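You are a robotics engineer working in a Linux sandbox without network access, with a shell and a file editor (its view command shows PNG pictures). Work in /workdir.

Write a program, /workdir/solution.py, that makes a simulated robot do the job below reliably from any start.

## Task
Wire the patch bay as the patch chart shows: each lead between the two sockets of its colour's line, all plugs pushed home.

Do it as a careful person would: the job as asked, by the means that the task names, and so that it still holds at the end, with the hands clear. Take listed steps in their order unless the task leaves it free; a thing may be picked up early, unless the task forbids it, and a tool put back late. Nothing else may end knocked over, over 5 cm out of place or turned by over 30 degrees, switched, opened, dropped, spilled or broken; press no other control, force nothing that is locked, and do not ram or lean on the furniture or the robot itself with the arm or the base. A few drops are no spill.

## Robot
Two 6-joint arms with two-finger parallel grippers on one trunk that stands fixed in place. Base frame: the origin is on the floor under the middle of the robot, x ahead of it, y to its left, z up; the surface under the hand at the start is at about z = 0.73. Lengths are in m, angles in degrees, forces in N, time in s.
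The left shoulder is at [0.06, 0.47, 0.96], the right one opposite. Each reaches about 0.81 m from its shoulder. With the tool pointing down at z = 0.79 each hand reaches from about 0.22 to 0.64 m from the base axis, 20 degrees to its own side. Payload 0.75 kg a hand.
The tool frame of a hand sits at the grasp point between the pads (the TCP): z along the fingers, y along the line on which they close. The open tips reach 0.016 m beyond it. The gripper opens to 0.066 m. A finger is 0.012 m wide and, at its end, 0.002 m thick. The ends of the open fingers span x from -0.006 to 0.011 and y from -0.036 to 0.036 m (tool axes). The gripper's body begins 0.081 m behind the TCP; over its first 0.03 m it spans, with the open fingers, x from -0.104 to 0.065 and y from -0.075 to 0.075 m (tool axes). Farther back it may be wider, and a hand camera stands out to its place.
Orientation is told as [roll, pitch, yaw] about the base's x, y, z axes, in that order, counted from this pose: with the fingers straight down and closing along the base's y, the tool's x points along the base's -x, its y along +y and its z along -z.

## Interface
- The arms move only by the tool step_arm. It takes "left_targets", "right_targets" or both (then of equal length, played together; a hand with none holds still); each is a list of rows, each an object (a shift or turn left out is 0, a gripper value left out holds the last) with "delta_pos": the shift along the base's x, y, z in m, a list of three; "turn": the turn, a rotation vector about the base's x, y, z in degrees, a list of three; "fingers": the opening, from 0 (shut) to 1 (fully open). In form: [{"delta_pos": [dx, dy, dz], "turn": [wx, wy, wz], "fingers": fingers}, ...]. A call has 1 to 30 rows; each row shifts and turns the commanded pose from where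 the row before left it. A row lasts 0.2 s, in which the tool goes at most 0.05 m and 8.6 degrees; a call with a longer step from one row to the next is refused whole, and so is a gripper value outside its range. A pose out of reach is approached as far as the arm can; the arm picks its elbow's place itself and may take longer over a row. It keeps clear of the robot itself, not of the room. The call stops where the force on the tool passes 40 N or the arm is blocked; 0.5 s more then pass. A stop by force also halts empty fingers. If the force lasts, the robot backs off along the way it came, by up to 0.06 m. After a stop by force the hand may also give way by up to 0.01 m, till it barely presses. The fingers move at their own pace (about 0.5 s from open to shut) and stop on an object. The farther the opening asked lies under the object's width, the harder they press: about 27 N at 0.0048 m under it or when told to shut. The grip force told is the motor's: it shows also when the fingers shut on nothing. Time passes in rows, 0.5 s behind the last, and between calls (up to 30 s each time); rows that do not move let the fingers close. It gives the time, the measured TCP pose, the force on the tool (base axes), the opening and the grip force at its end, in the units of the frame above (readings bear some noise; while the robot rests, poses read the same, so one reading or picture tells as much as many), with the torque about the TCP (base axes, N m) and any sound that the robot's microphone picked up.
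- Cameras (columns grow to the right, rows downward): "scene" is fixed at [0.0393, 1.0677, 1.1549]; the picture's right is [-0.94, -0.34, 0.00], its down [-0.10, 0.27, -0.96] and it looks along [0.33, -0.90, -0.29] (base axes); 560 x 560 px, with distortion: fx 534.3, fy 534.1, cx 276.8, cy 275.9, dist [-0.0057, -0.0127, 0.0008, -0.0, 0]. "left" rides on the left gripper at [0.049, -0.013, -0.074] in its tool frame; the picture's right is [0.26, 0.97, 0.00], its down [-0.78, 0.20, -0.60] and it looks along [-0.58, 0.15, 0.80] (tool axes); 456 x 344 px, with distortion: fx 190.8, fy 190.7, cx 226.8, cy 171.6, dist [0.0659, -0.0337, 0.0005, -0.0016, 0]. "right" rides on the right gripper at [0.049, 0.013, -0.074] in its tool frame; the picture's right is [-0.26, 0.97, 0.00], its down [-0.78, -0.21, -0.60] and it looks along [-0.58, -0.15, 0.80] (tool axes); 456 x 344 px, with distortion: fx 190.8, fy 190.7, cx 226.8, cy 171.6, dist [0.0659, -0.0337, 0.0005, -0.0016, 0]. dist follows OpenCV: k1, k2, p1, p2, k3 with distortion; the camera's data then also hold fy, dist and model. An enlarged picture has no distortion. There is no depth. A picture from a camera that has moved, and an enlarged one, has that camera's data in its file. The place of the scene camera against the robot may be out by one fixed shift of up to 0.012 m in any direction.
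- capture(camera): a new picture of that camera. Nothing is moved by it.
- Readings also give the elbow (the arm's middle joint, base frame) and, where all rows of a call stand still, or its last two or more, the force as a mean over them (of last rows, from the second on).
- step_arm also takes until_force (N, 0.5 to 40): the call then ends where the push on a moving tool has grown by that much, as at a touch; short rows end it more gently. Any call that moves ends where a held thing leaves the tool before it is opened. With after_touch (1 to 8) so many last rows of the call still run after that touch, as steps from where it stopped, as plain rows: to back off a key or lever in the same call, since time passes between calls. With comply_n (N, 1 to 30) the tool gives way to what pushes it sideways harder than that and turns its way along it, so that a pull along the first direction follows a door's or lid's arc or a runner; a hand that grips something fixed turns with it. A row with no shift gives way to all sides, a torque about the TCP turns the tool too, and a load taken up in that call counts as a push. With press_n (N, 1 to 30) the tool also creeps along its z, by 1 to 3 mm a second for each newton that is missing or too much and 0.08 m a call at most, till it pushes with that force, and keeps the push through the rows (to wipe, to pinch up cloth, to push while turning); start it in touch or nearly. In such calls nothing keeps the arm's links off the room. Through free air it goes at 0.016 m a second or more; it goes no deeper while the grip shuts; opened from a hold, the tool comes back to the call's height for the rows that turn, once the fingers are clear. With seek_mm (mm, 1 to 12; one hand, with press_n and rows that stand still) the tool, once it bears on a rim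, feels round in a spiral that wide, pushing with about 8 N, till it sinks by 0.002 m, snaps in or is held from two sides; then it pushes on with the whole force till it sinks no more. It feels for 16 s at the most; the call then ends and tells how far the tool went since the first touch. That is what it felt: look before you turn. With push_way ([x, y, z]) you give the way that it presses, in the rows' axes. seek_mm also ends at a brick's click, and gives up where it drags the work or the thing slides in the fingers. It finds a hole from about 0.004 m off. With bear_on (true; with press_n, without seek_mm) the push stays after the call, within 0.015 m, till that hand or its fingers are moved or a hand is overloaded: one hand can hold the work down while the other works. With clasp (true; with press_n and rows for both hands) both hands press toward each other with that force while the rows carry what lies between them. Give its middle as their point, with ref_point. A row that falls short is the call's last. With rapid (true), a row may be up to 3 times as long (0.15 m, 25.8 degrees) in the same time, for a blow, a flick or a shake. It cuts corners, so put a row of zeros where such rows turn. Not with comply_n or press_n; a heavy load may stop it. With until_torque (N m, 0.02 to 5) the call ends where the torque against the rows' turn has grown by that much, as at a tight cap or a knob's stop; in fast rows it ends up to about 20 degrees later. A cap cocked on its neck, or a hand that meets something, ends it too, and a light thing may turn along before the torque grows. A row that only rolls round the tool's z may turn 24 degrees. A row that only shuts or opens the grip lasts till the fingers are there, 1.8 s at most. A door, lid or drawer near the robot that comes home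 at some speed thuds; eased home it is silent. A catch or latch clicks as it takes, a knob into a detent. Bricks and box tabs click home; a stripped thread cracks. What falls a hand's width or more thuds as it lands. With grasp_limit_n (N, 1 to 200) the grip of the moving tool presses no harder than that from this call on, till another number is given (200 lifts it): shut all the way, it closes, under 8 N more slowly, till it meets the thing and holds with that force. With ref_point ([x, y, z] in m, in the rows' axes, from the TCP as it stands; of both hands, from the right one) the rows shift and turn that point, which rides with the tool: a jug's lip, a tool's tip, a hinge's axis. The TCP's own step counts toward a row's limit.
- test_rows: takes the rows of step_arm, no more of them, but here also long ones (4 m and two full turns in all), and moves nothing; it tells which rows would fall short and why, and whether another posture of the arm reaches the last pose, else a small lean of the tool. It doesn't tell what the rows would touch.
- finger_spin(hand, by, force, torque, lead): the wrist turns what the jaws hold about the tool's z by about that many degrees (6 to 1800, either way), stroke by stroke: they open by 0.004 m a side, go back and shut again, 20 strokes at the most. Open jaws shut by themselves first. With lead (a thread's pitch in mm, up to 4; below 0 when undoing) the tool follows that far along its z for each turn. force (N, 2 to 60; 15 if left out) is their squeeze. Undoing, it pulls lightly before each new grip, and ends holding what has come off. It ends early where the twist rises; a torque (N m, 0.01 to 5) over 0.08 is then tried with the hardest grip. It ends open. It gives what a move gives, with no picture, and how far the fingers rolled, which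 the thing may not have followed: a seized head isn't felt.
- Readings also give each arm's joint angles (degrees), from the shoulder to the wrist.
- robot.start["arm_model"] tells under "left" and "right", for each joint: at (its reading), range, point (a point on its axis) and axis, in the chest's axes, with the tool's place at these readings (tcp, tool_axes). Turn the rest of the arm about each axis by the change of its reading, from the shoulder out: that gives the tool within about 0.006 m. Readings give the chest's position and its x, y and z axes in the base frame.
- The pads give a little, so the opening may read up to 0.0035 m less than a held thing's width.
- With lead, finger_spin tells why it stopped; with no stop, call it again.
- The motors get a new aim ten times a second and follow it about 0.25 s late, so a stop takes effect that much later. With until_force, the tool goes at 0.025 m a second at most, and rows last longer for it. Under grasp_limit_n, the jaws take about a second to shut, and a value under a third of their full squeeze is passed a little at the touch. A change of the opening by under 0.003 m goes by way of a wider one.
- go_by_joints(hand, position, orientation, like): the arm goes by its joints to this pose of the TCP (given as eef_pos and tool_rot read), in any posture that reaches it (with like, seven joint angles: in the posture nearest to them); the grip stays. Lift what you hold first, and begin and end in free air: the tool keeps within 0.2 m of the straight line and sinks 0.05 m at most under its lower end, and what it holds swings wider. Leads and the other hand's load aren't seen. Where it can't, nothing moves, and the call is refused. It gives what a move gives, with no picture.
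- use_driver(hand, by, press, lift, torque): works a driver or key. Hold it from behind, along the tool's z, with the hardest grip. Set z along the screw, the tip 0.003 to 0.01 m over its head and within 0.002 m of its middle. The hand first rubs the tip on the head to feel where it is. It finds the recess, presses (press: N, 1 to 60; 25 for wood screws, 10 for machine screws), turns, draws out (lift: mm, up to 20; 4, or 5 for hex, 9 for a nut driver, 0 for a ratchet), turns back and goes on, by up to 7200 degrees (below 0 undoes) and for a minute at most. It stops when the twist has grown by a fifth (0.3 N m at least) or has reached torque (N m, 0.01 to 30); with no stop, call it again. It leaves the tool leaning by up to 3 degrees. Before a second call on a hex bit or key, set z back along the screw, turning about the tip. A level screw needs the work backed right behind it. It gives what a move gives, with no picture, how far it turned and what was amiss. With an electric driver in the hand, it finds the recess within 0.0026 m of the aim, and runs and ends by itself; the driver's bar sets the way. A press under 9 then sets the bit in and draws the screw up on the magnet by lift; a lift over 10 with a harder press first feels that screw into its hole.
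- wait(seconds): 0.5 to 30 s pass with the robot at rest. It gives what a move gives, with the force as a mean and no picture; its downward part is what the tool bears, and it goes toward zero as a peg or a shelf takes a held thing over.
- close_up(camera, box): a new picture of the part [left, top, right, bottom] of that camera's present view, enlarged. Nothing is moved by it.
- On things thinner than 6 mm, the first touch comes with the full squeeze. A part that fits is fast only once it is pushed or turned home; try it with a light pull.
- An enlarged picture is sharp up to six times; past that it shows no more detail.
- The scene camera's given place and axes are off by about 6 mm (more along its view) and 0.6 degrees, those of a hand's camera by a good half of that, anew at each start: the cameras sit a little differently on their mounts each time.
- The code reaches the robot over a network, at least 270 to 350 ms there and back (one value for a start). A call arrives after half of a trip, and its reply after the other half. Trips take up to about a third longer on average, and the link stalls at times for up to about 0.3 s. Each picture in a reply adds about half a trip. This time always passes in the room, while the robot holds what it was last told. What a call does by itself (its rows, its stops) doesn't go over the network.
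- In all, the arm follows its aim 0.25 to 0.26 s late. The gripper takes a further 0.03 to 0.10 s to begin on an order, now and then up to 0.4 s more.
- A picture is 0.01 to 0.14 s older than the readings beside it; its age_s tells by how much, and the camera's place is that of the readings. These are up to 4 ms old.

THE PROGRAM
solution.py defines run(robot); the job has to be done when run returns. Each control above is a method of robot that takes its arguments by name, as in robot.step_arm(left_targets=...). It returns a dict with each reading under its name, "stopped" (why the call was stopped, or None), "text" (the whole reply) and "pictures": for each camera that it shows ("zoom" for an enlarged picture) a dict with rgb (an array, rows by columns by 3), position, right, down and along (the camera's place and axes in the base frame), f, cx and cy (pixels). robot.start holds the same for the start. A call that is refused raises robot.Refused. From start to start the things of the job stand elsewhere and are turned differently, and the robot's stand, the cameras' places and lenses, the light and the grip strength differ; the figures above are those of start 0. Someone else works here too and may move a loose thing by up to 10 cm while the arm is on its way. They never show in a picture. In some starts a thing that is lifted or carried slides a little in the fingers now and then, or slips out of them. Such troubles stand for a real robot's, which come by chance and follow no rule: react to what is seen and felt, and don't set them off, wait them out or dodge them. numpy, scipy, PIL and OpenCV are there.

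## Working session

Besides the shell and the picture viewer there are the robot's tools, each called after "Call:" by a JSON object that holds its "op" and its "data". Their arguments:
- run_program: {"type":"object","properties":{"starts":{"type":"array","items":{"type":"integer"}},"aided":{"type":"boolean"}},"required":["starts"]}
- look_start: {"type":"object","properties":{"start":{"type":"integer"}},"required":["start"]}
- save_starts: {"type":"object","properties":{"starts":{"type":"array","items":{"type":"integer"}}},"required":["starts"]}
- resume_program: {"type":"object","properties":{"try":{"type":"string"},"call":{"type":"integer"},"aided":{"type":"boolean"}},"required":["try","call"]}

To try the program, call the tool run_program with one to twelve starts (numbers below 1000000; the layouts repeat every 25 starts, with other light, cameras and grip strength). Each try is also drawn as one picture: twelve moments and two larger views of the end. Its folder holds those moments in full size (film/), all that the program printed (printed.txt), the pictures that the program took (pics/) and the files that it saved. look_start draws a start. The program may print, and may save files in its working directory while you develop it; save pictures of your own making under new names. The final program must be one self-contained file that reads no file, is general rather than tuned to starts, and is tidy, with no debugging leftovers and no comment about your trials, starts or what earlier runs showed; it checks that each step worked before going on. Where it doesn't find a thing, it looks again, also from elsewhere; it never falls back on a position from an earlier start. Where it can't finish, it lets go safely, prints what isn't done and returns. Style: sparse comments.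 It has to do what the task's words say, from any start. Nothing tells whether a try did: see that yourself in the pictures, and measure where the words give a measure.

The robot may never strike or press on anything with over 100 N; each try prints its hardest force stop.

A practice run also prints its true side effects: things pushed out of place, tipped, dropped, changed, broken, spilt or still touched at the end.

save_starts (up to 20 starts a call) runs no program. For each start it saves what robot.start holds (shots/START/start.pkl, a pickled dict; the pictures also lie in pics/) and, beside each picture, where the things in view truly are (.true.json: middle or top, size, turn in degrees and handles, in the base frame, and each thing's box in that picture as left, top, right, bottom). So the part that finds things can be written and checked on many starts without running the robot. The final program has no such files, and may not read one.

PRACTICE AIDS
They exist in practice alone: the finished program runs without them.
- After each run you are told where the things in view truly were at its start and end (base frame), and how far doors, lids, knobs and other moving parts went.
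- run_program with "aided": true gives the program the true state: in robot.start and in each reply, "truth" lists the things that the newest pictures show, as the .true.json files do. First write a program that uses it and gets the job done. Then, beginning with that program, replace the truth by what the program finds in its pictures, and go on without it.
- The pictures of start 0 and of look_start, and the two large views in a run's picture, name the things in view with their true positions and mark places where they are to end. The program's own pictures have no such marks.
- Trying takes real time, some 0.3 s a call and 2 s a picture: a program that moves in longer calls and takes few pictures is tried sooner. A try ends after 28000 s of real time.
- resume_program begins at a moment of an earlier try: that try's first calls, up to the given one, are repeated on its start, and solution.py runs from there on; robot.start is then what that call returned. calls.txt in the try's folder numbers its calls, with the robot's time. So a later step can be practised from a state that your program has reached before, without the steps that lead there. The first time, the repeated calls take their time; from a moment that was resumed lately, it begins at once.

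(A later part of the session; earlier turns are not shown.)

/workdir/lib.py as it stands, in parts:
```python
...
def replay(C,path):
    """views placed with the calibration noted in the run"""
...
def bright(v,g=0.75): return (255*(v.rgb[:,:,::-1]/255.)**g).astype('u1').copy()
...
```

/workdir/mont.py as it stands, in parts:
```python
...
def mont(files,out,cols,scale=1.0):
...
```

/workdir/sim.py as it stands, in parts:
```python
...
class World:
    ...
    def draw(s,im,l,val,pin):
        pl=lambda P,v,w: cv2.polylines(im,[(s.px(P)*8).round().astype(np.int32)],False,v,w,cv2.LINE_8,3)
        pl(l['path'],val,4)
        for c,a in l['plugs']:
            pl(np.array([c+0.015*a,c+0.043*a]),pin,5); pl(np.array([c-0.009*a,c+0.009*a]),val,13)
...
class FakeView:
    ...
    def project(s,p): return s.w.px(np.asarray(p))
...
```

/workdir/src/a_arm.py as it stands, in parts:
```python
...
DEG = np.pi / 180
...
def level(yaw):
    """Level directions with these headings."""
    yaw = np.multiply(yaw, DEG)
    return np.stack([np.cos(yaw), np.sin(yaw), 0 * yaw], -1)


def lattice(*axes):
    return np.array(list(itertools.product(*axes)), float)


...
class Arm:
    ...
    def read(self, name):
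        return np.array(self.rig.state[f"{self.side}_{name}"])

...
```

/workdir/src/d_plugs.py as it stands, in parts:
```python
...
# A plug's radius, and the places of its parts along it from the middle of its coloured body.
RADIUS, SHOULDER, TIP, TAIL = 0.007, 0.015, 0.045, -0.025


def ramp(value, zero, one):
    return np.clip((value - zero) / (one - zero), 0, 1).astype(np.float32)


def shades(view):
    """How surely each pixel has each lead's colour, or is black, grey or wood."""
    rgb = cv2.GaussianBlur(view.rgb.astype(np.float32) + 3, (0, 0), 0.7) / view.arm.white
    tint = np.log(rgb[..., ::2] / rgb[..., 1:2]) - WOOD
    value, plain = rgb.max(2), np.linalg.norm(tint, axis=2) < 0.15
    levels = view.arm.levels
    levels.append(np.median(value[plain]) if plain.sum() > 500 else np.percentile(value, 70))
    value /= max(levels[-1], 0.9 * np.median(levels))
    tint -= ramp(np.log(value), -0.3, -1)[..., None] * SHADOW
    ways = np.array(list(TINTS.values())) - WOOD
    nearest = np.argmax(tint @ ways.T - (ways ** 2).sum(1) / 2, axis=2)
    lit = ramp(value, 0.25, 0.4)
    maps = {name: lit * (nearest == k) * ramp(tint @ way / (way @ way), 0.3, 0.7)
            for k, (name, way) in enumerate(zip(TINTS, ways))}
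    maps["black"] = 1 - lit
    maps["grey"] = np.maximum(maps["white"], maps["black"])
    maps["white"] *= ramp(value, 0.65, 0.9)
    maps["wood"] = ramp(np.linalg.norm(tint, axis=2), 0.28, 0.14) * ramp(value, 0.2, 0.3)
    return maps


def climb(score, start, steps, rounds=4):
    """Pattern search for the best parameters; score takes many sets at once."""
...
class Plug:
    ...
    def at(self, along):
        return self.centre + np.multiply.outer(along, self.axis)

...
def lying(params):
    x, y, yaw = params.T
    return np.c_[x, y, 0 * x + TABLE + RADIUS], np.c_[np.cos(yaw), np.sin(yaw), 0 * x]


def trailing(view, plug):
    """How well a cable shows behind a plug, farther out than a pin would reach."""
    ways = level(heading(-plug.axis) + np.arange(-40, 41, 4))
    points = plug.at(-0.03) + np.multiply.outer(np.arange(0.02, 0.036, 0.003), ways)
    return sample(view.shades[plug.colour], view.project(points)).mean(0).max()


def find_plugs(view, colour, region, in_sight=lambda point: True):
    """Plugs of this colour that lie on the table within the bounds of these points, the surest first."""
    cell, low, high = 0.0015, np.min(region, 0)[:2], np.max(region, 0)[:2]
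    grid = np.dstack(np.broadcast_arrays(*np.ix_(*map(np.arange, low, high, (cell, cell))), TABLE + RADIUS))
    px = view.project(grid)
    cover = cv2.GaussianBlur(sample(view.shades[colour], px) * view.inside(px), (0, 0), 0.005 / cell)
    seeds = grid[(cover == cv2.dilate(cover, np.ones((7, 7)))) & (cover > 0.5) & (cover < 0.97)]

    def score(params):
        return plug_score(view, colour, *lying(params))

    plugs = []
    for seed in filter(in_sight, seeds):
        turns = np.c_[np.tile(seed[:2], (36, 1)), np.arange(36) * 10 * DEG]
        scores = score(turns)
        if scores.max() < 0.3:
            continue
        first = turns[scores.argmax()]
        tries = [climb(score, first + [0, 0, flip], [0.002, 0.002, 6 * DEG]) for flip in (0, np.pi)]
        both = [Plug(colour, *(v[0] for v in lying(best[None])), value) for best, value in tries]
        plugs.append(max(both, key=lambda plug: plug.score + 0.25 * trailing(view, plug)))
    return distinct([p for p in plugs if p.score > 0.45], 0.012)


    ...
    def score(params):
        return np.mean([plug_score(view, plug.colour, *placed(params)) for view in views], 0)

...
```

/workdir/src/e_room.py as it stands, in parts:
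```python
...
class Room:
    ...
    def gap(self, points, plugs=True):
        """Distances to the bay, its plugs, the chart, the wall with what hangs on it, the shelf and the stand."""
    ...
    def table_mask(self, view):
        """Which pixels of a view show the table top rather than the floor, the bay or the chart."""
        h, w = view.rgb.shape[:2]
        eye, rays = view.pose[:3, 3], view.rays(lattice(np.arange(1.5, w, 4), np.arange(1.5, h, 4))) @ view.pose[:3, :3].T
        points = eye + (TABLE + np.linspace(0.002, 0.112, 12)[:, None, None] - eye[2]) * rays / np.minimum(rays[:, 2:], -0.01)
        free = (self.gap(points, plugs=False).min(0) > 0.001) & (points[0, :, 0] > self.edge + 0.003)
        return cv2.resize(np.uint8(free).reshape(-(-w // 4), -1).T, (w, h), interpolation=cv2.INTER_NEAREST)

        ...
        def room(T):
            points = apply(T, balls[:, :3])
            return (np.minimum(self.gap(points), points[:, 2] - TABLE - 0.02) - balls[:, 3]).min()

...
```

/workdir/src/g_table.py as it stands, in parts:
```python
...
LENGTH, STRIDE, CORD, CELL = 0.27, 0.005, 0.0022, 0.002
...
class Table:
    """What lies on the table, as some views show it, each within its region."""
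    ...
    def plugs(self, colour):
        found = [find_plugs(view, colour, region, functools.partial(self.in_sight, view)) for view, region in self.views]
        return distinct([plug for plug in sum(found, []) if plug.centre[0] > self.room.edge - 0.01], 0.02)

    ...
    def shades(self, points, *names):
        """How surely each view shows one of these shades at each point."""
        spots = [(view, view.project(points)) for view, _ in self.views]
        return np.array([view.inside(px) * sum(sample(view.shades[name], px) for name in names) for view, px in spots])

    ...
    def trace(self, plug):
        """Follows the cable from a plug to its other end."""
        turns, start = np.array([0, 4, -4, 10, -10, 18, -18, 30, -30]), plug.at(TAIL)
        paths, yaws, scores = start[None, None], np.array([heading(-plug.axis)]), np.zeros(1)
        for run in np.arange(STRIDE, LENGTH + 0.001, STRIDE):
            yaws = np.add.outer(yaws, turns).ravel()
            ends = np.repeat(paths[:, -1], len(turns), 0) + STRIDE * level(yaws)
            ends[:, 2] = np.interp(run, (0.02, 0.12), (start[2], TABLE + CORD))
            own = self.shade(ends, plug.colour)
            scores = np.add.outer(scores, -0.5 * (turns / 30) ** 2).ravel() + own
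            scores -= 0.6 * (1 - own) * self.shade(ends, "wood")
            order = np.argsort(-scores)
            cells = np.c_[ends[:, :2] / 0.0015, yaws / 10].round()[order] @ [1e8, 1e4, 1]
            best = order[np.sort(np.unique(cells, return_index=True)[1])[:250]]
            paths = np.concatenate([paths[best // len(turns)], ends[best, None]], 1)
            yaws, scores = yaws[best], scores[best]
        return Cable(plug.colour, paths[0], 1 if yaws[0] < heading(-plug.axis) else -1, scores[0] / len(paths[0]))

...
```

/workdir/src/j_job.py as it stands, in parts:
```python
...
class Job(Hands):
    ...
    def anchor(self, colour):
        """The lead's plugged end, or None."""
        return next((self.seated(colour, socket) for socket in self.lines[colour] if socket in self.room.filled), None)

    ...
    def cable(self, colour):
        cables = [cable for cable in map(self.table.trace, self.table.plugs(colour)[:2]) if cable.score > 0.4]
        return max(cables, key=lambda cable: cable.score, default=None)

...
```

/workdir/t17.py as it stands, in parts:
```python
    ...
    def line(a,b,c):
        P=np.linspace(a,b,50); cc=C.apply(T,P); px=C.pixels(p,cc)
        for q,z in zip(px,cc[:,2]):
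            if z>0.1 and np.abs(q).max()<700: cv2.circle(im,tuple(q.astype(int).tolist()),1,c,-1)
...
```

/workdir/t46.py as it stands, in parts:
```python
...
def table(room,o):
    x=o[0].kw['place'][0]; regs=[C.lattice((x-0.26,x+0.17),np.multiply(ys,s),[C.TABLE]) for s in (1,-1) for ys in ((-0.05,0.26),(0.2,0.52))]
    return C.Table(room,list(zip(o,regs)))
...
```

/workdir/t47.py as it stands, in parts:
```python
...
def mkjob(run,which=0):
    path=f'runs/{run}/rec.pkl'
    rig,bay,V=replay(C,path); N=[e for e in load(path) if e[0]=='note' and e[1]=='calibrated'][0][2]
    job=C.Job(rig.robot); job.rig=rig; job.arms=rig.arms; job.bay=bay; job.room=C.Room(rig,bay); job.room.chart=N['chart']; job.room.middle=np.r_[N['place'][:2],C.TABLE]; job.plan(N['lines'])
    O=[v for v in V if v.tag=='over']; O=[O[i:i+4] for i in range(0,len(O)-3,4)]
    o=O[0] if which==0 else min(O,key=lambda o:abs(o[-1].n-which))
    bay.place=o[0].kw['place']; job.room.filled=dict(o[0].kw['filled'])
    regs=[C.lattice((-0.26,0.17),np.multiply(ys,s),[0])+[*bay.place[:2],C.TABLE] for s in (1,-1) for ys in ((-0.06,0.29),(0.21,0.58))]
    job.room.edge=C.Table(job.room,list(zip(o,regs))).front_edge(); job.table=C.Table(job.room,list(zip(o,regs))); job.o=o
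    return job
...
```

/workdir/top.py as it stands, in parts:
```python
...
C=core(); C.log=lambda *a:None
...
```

View /workdir/v/a.png

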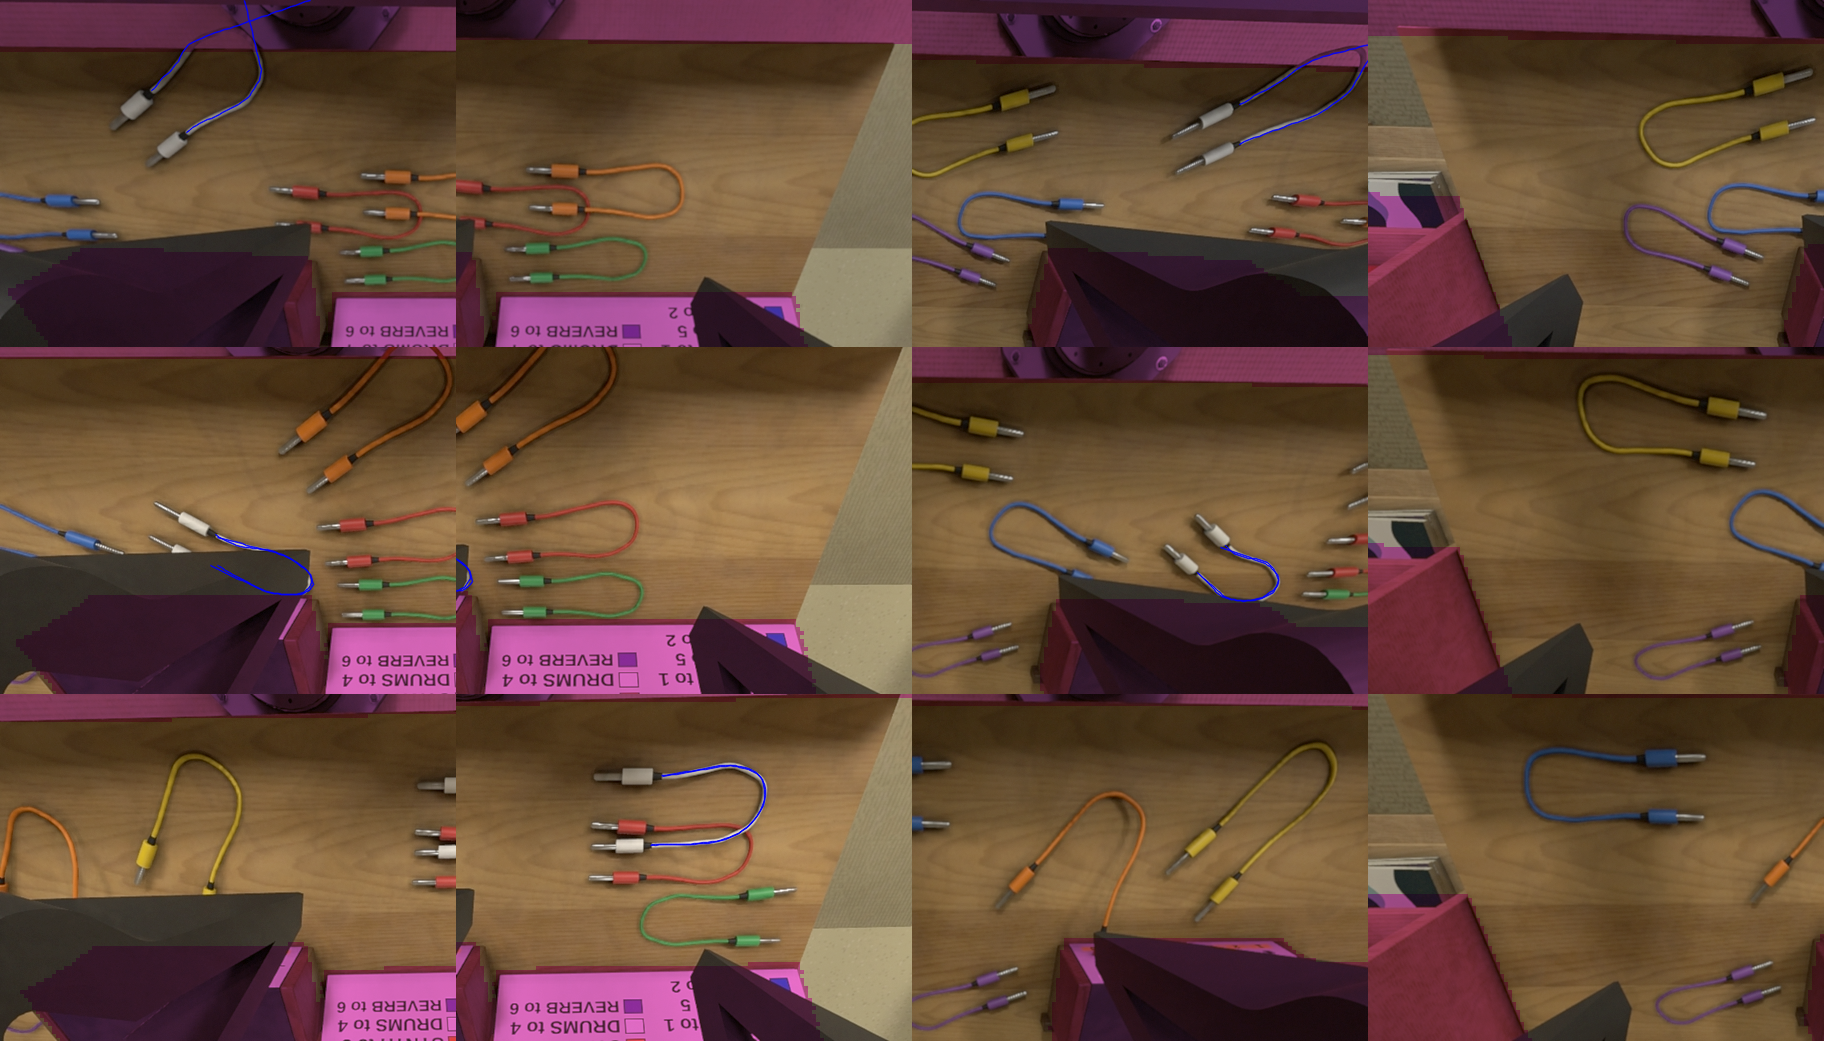

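```bash
cd /workdir && python3 - <<'EOF'
def sub(f,a,b,n=1):
    s=open(f).read(); assert s.count(a)>=1,(f,a); open(f,'w').write(s.replace(a,b,n))
sub('src/e_room.py','''        free = (self.gap(points, plugs=False).min(0) > 0.001) & (points[0, :, 0] > self.edge + 0.003)
''','''        x, y, _ = (points[0] - [self.edge, self.middle[1], 0]).T
        free = (self.gap(points, plugs=False).min(0) > 0.001) & (x > 0.003) & (np.abs(y) < 0.58)
''')
sub('src/g_table.py','''        for run in np.arange(STRIDE, LENGTH + 0.001, STRIDE):
''','''        mates = [p for p in self.plugs(plug.colour)[:2] if p.score > 0.55 and np.linalg.norm(p.centre - plug.centre) > 0.01]
        for run in np.arange(STRIDE, LENGTH + 0.001, STRIDE):
''')
sub('src/g_table.py','''            order = np.argsort(-scores)
''','''            # Where the cable does not show, it is taken to head for the other plug.
            leg = min(LENGTH - run, 0.05)
            short = sum(np.linalg.norm(ends - mate.at(TAIL - leg), axis=1) - (LENGTH - run - leg) for mate in mates[:1])
            order = np.argsort(100 * np.maximum(short, 0) - scores)
''')
EOF
cat > t71.py <<'EOF'
from t47 import *
job=mkjob('016_start44',0); ims=[]
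cbs=[job.table.trace(p) for p in job.table.plugs('white')]; print([c.score for c in cbs])
for v in job.o[::2]:
    im=bright(v)
    for c in cbs: cv2.polylines(im,[v.project(c.path).astype(np.int32)],False,(255,0,0),1,cv2.LINE_AA)
    ims+=[im]+[cv2.cvtColor((255*v.shades[k]).astype('u1'),cv2.COLOR_GRAY2BGR) for k in ('white','grey','wood')]
mont(ims,'v/a.png',4,1.0)
EOF
python3 t71.py
```

```text
[np.float64(0.4776398645805552), np.float64(0.4668914279365804)]
```

View /workdir/v/a.png

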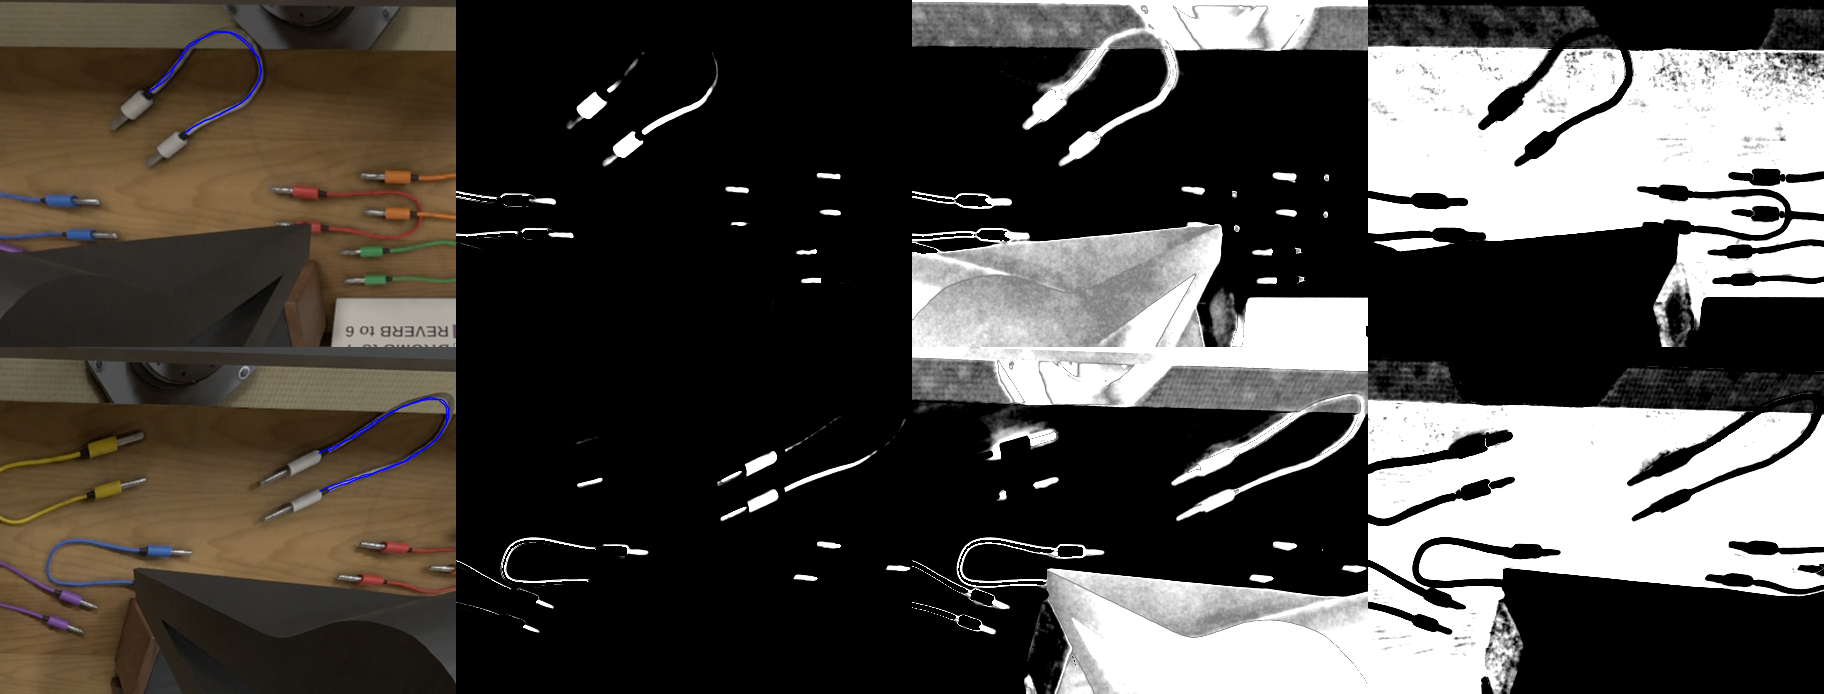

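```bash
cd /workdir && python3 - <<'EOF'
def sub(f,a,b,n=1):
    s=open(f).read(); assert s.count(a)>=1,(f,a); open(f,'w').write(s.replace(a,b,n))
sub('src/d_plugs.py','''    maps["white"] *= ramp(value, 0.65, 0.9)
    maps["wood"] = ramp(np.linalg.norm(tint, axis=2), 0.28, 0.14) * ramp(value, 0.2, 0.3)
''','''    wood = maps["wood"] = ramp(np.linalg.norm(tint, axis=2), 0.28, 0.14) * ramp(value, 0.2, 0.3)
    light = (cv2.blur(wood * value, (61, 61)) + 0.03) / (cv2.blur(wood, (61, 61)) + 0.03)
    # Blue blurs to grey against the wood.
    fringe = cv2.dilate(np.maximum(maps["blue"], maps["purple"]), np.ones((5, 5)))
    maps["white"] *= ramp(value / np.clip(light + 0.05, 0.6, 1), 0.65, 0.9) * (1 - fringe)
''')
EOF
python3 t71.py
cat > t72.py <<'EOF'
# trace statistics over recorded overviews: does the trace end at the other plug?
from t47 import *
import collections
for run in sys.argv[1:]:
    path=f'runs/{run}/rec.pkl'; job=mkjob(run); rig,bay,V=replay(C,path)
    O=[v for v in V if v.tag=='over']; O=[O[i:i+4] for i in range(0,len(O)-3,4)]
    regs=[r for _,r in job.table.views]; out=[]
    for o in O:
        job.bay.place=o[0].kw['place']; job.room.filled=dict(o[0].kw['filled'])
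        if len(job.room.filled)>=6: break
        job.table=C.Table(job.room,list(zip(o,regs)))
        for c in ['white']:
            if job.anchor(c): continue
            ps=job.table.plugs(c); cb=job.cable(c)
            miss=cb and min(np.linalg.norm(cb.path[-1]-p.at(C.TAIL)) for p in ps)
            if cb is None or len(ps)!=2 or miss>0.015 or cb.score<0.7: out.append(f"{o[-1].n}:{c} {[round(float(p.score),2) for p in ps]} {cb and round(cb.score,2)} {miss and round(miss*1000)}")
    print(run,out,flush=True)
EOF
(python3 t72.py 016_start{25,33,34,35,41} > /tmp/a.txt &  python3 t72.py 016_start{42,44,46,47,49} > /tmp/b.txt; wait); cat /tmp/a.txt /tmp/b.txt
```

```text
[np.float64(0.6843293623687438), np.float64(0.6924391299265789)]
016_start25 ['48:white [0.72, 0.71, 0.46] 0.96 5', '66:white [0.72, 0.71, 0.48] 0.96 5', '82:white [0.73, 0.73, 0.47] 0.96 5', '99:white [0.75, 0.71, 0.46, 0.46] 0.96 5']
016_start33 ['139:white [0.79, 0.71, 0.49] 0.96 5', '161:white [0.79, 0.72, 0.49] 0.96 6', '217:white [0.78, 0.71, 0.5] 0.96 5', '252:white [0.8, 0.68, 0.49] 0.96 5']
016_start34 []
016_start35 ['154:white [0.69, 0.65, 0.49, 0.49] 0.94 5', '176:white [0.68, 0.5, 0.5, 0.49, 0.46] 0.92 10', '211:white [0.68, 0.63, 0.48, 0.45] 0.96 5', '234:white [0.65, 0.65, 0.49, 0.47] 0.96 5', '271:white [0.69, 0.65, 0.48, 0.47] 0.96 5', '289:white [0.67, 0.65, 0.49, 0.48] 0.96 5', '311:white [0.66, 0.63, 0.49, 0.49] 0.96 5', '346:white [0.66, 0.65, 0.49, 0.46, 0.46] 0.96 5']
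016_start41 ['290:white [0.83, 0.79, 0.46] 0.96 5']
016_start42 ['430:white [0.82, 0.76, 0.45] 0.96 5', '480:white [0.84, 0.77, 0.45] 0.96 5']
016_start44 ['50:white [0.91, 0.89] 0.69 8', '66:white [0.88, 0.88] 0.7 8', '101:white [0.91, 0.88] 0.68 7', '120:white [0.89, 0.88] 0.69 8', '192:white [0.75, 0.71, 0.49, 0.46] 0.96 5', '214:white [0.75, 0.71, 0.48, 0.47] 0.96 5', '249:white [0.77, 0.72, 0.48, 0.48] 0.96 5', '267:white [0.77, 0.73, 0.49, 0.46] 0.96 5', '285:white [0.76, 0.72, 0.48, 0.47] 0.96 5', '308:white [0.76, 0.71, 0.49, 0.47] 0.96 5', '342:white [0.77, 0.74, 0.48, 0.45] 0.96 5', '362:white [0.74, 0.54, 0.46] 0.96 24', '377:white [0.46] None None', '392:white [] None None', '407:white [0.68, 0.56, 0.47] 0.91 27', '428:white [0.69, 0.56, 0.49] 0.92 27', '463:white [0.71, 0.62, 0.48, 0.47] 0.96 5', '568:white [0.76] 0.96 35']
016_start46 ['305:white [] None None', '328:white [] None None', '362:white [] None None', '395:white [0.69] 0.96 37', '427:white [] None None', '441:white [] None None', '450:white [] None None', '466:white [] None None', '480:white [] None None']
016_start47 ['48:white [0.78, 0.75, 0.48] 0.96 6', '61:white [0.78, 0.75, 0.46] 0.96 6', '80:white [0.78, 0.75, 0.46] 0.96 6', '100:white [0.77, 0.75, 0.46] 0.96 5', '154:white [0.78, 0.76, 0.46] 0.96 5', '172:white [0.78, 0.74, 0.46] 0.96 5']
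016_start49 []
```

View /workdir/v/a.png

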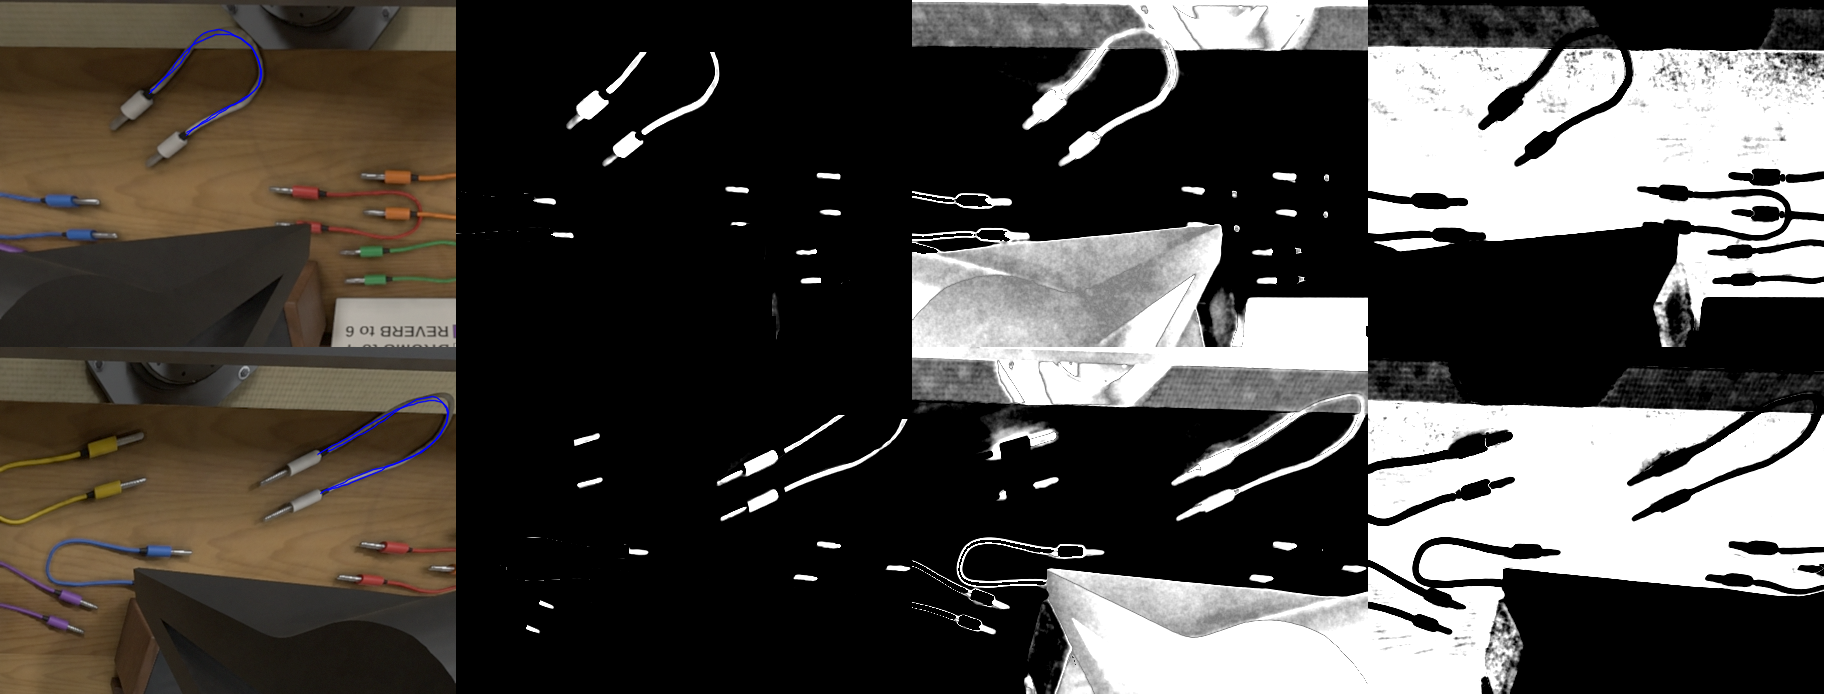

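```bash
cd /workdir && cat > t73.py <<'EOF'
from t47 import *
ims=[]
for spec in sys.argv[1:]:
    run,n,c=spec.split(':'); job=mkjob(run,int(n))
    for v in job.o:
        m=cv2.blur(v.shades[c],(41,41))
        if m.max()<0.1: continue
        y,x=np.unravel_index(m.argmax(),m.shape); im=bright(v); k=3
        im=cv2.resize(im,None,fx=k,fy=k,interpolation=cv2.INTER_CUBIC); sh=cv2.cvtColor(cv2.resize((255*v.shades[c]).astype('u1'),None,fx=k,fy=k),cv2.COLOR_GRAY2BGR)
        for p in job.table.plugs(c): draw(C,im,v,p,k=k)
        y=np.clip(y,60,284)*k; x=np.clip(x,75,381)*k
        ims+=[a[y-180:y+180,x-225:x+225].copy() for a in (im,sh)]; cv2.putText(ims[-2],spec[4:],(5,15),0,0.5,(0,255,255),1)
mont(ims,'v/a.png',4,1.0)
EOF
python3 t73.py 016_start44:392:white 016_start46:305:white 016_start35:176:white
```

```text
(no output)
```

View /workdir/v/a.png

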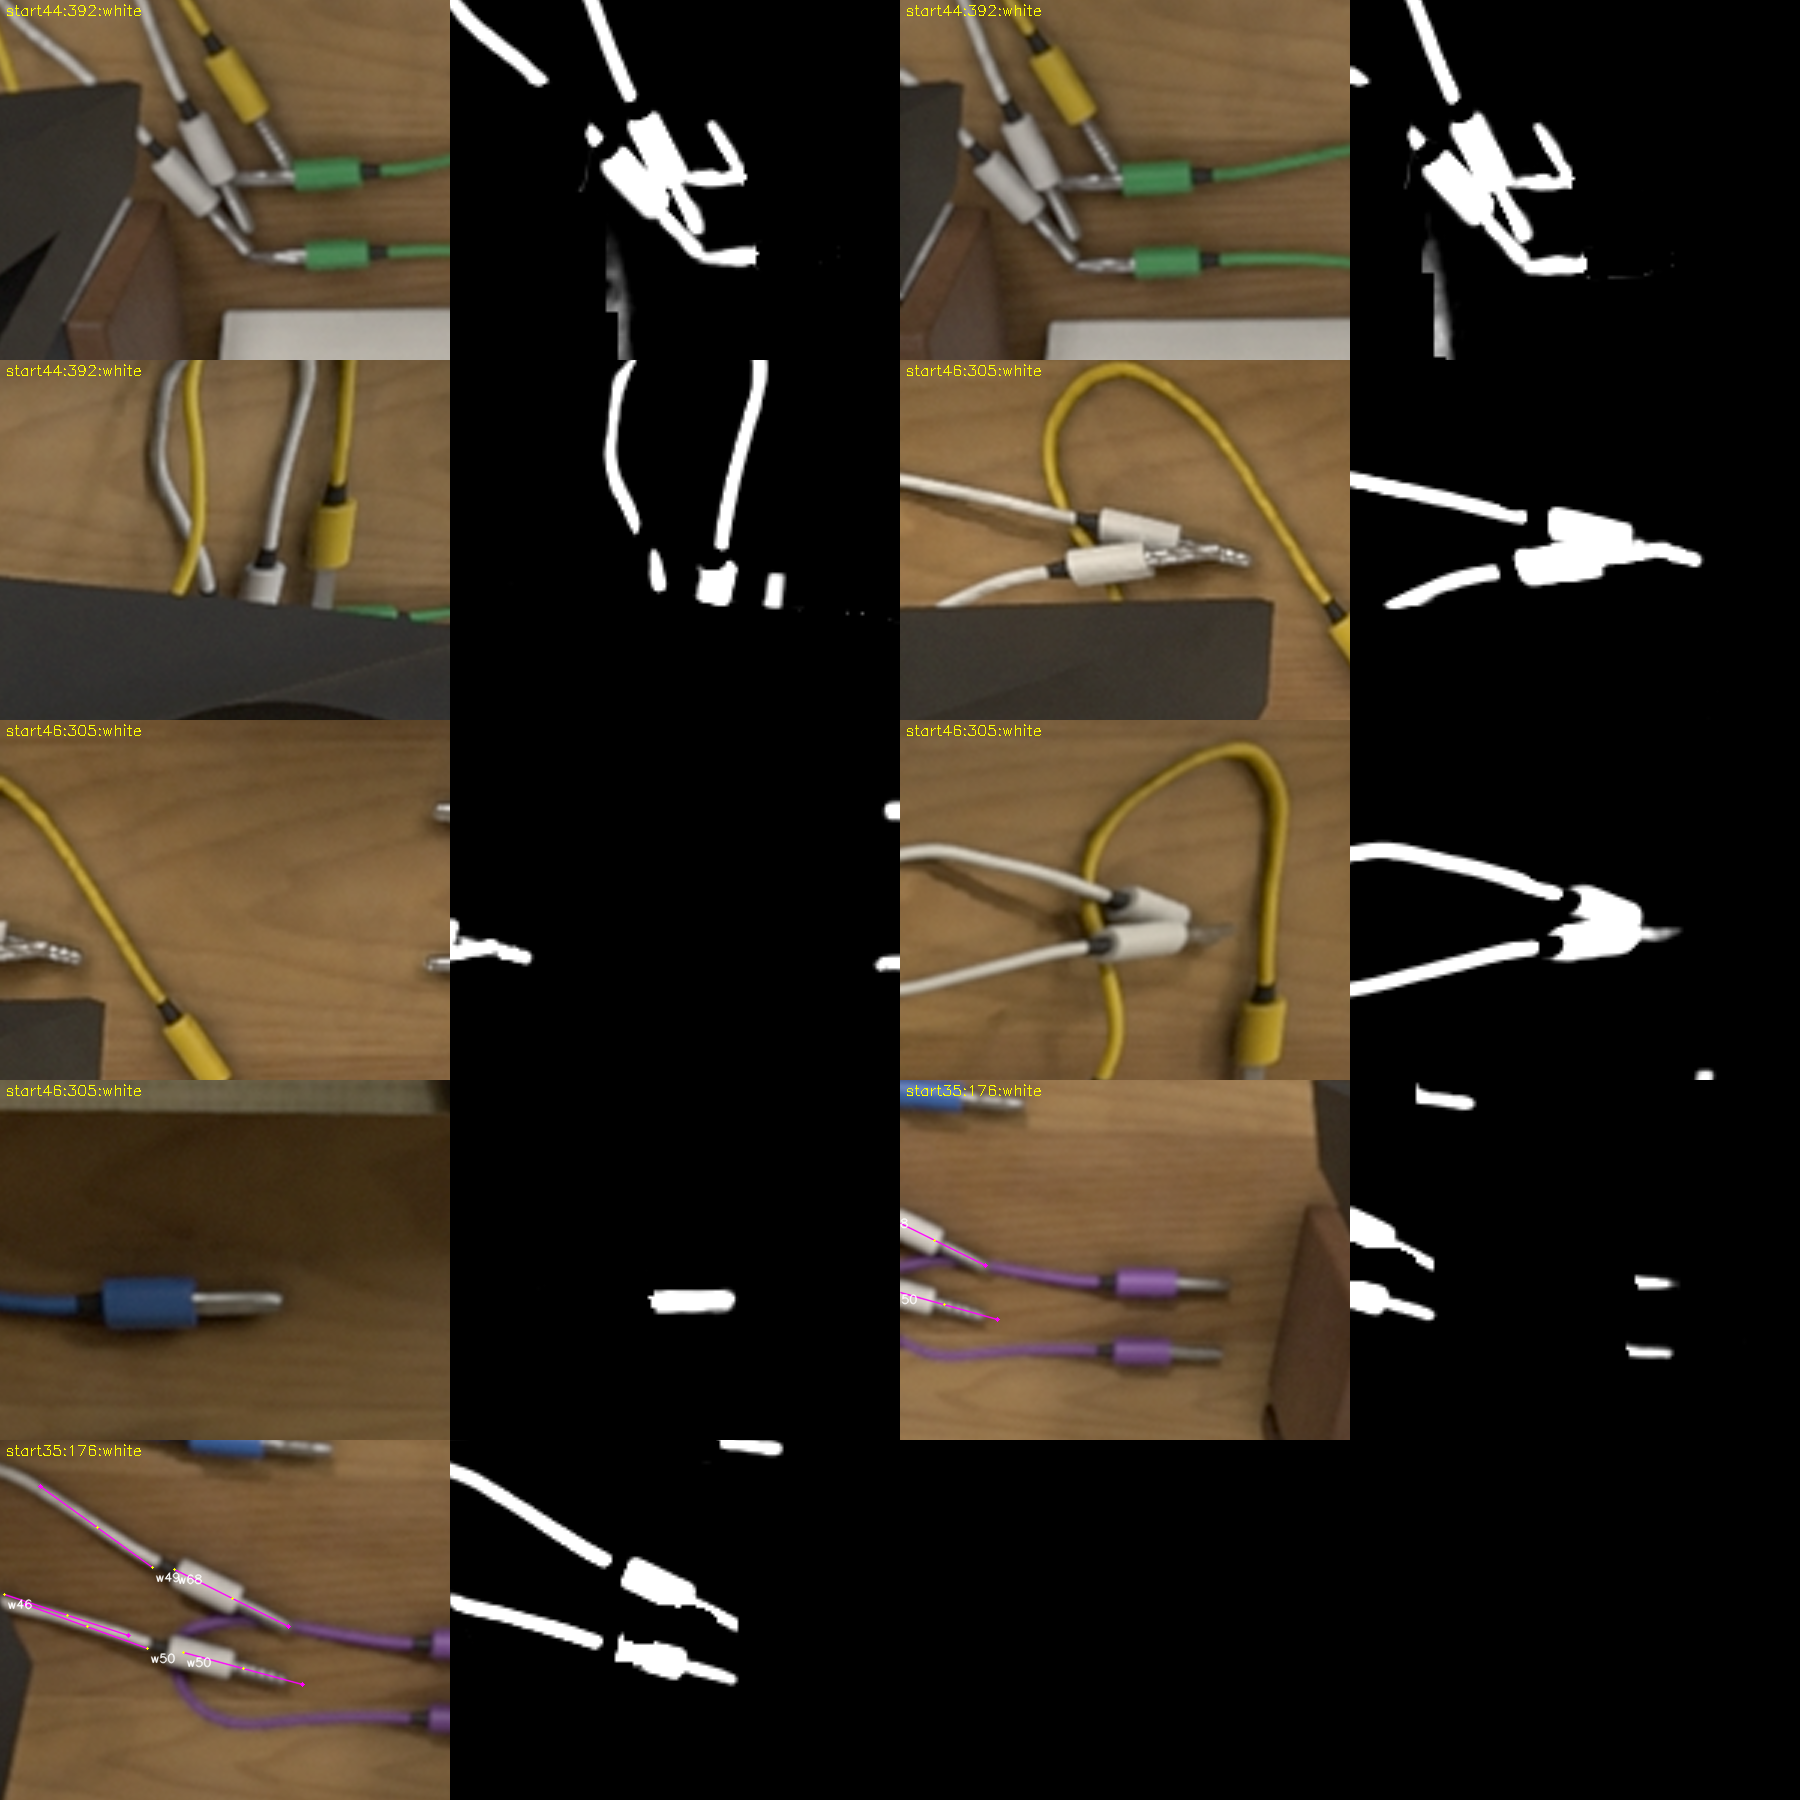

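```bash
cd /workdir && python3 - <<'EOF'
def sub(f,a,b,n=1):
    s=open(f).read(); assert s.count(a)>=1,(f,a); open(f,'w').write(s.replace(a,b,n))
sub('src/d_plugs.py','''    # Blue blurs to grey against the wood.
    fringe = cv2.dilate(np.maximum(maps["blue"], maps["purple"]), np.ones((5, 5)))
    maps["white"] *= ramp(value / np.clip(light + 0.05, 0.6, 1), 0.65, 0.9) * (1 - fringe)
''','''    # White blurs into the wood beside it, and so does blue to a thin grey line.
    maps["white"] = cv2.erode(maps["white"] * ramp(value / np.clip(light + 0.05, 0.6, 1), 0.65, 0.9), CROSS)
''')
sub('src/d_plugs.py','''RADIUS, SHOULDER, TIP, TAIL = 0.007, 0.015, 0.045, -0.025
''','''RADIUS, SHOULDER, TIP, TAIL = 0.007, 0.015, 0.045, -0.025
CROSS = cv2.getStructuringElement(cv2.MORPH_CROSS, (3, 3))
''')
sub('src/d_plugs.py','''    seeds = grid[(cover == cv2.dilate(cover, np.ones((7, 7)))) & (cover > 0.5) & (cover < 0.97)]
''','''    seeds = grid[(cover == cv2.dilate(cover, np.ones((7, 7)))) & (cover > 0.5)][:20]
    around = lattice(*[np.arange(-0.008, 0.009, 0.004)] * 2, np.arange(0, 360, 10) * DEG)
''')
sub('src/d_plugs.py','''        turns = np.c_[np.tile(seed[:2], (36, 1)), np.arange(36) * 10 * DEG]
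        scores = score(turns)
        if scores.max() < 0.3:
            continue
        first = turns[scores.argmax()]
        tries = [climb(score, first + [0, 0, flip], [0.002, 0.002, 6 * DEG]) for flip in (0, np.pi)]
        both = [Plug(colour, *(v[0] for v in lying(best[None])), value) for best, value in tries]
        plugs.append(max(both, key=lambda plug: plug.score + 0.25 * trailing(view, plug)))
''','''        starts = around + [*seed[:2], 0]
        scores = score(starts)
        # Two plugs that touch show as one patch.
        while scores.max() > 0.3:
            first = starts[scores.argmax()]
            tries = [climb(score, first + [0, 0, flip], [0.002, 0.002, 6 * DEG]) for flip in (0, np.pi)]
            both = [Plug(colour, *(v[0] for v in lying(best[None])), value) for best, value in tries]
            plugs.append(max(both, key=lambda plug: plug.score + 0.25 * trailing(view, plug)))
            scores[np.abs((starts - first) @ level(first[2] / DEG + 90)) < 0.009] = 0
''')
EOF
python3 t73.py 016_start44:392:white 016_start46:305:white 016_start35:176:white
(python3 t72.py 016_start{25,33,34,35,41} > /tmp/a.txt &  python3 t72.py 016_start{42,44,46,47,49} > /tmp/b.txt; wait); cat /tmp/a.txt /tmp/b.txt
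```

```text
016_start25 []
016_start33 []
016_start34 []
016_start35 []
016_start41 []
016_start42 []
016_start44 ['50:white [0.86, 0.82] 0.68 7', '66:white [0.83, 0.8] 0.68 7', '82:white [0.83, 0.8] 0.69 7', '101:white [0.86, 0.82] 0.67 7', '120:white [0.86, 0.8] 0.66 8', '362:white [0.82, 0.47] 0.96 28', '377:white [0.56] 0.84 28', '392:white [0.67] None None', '407:white [0.75, 0.7] 0.88 29', '428:white [0.75, 0.72] 0.88 29', '568:white [0.79] 0.96 26']
016_start46 ['305:white [0.66, 0.65] 0.95 16', '328:white [0.68, 0.64] 0.95 18']
016_start47 []
016_start49 []
```

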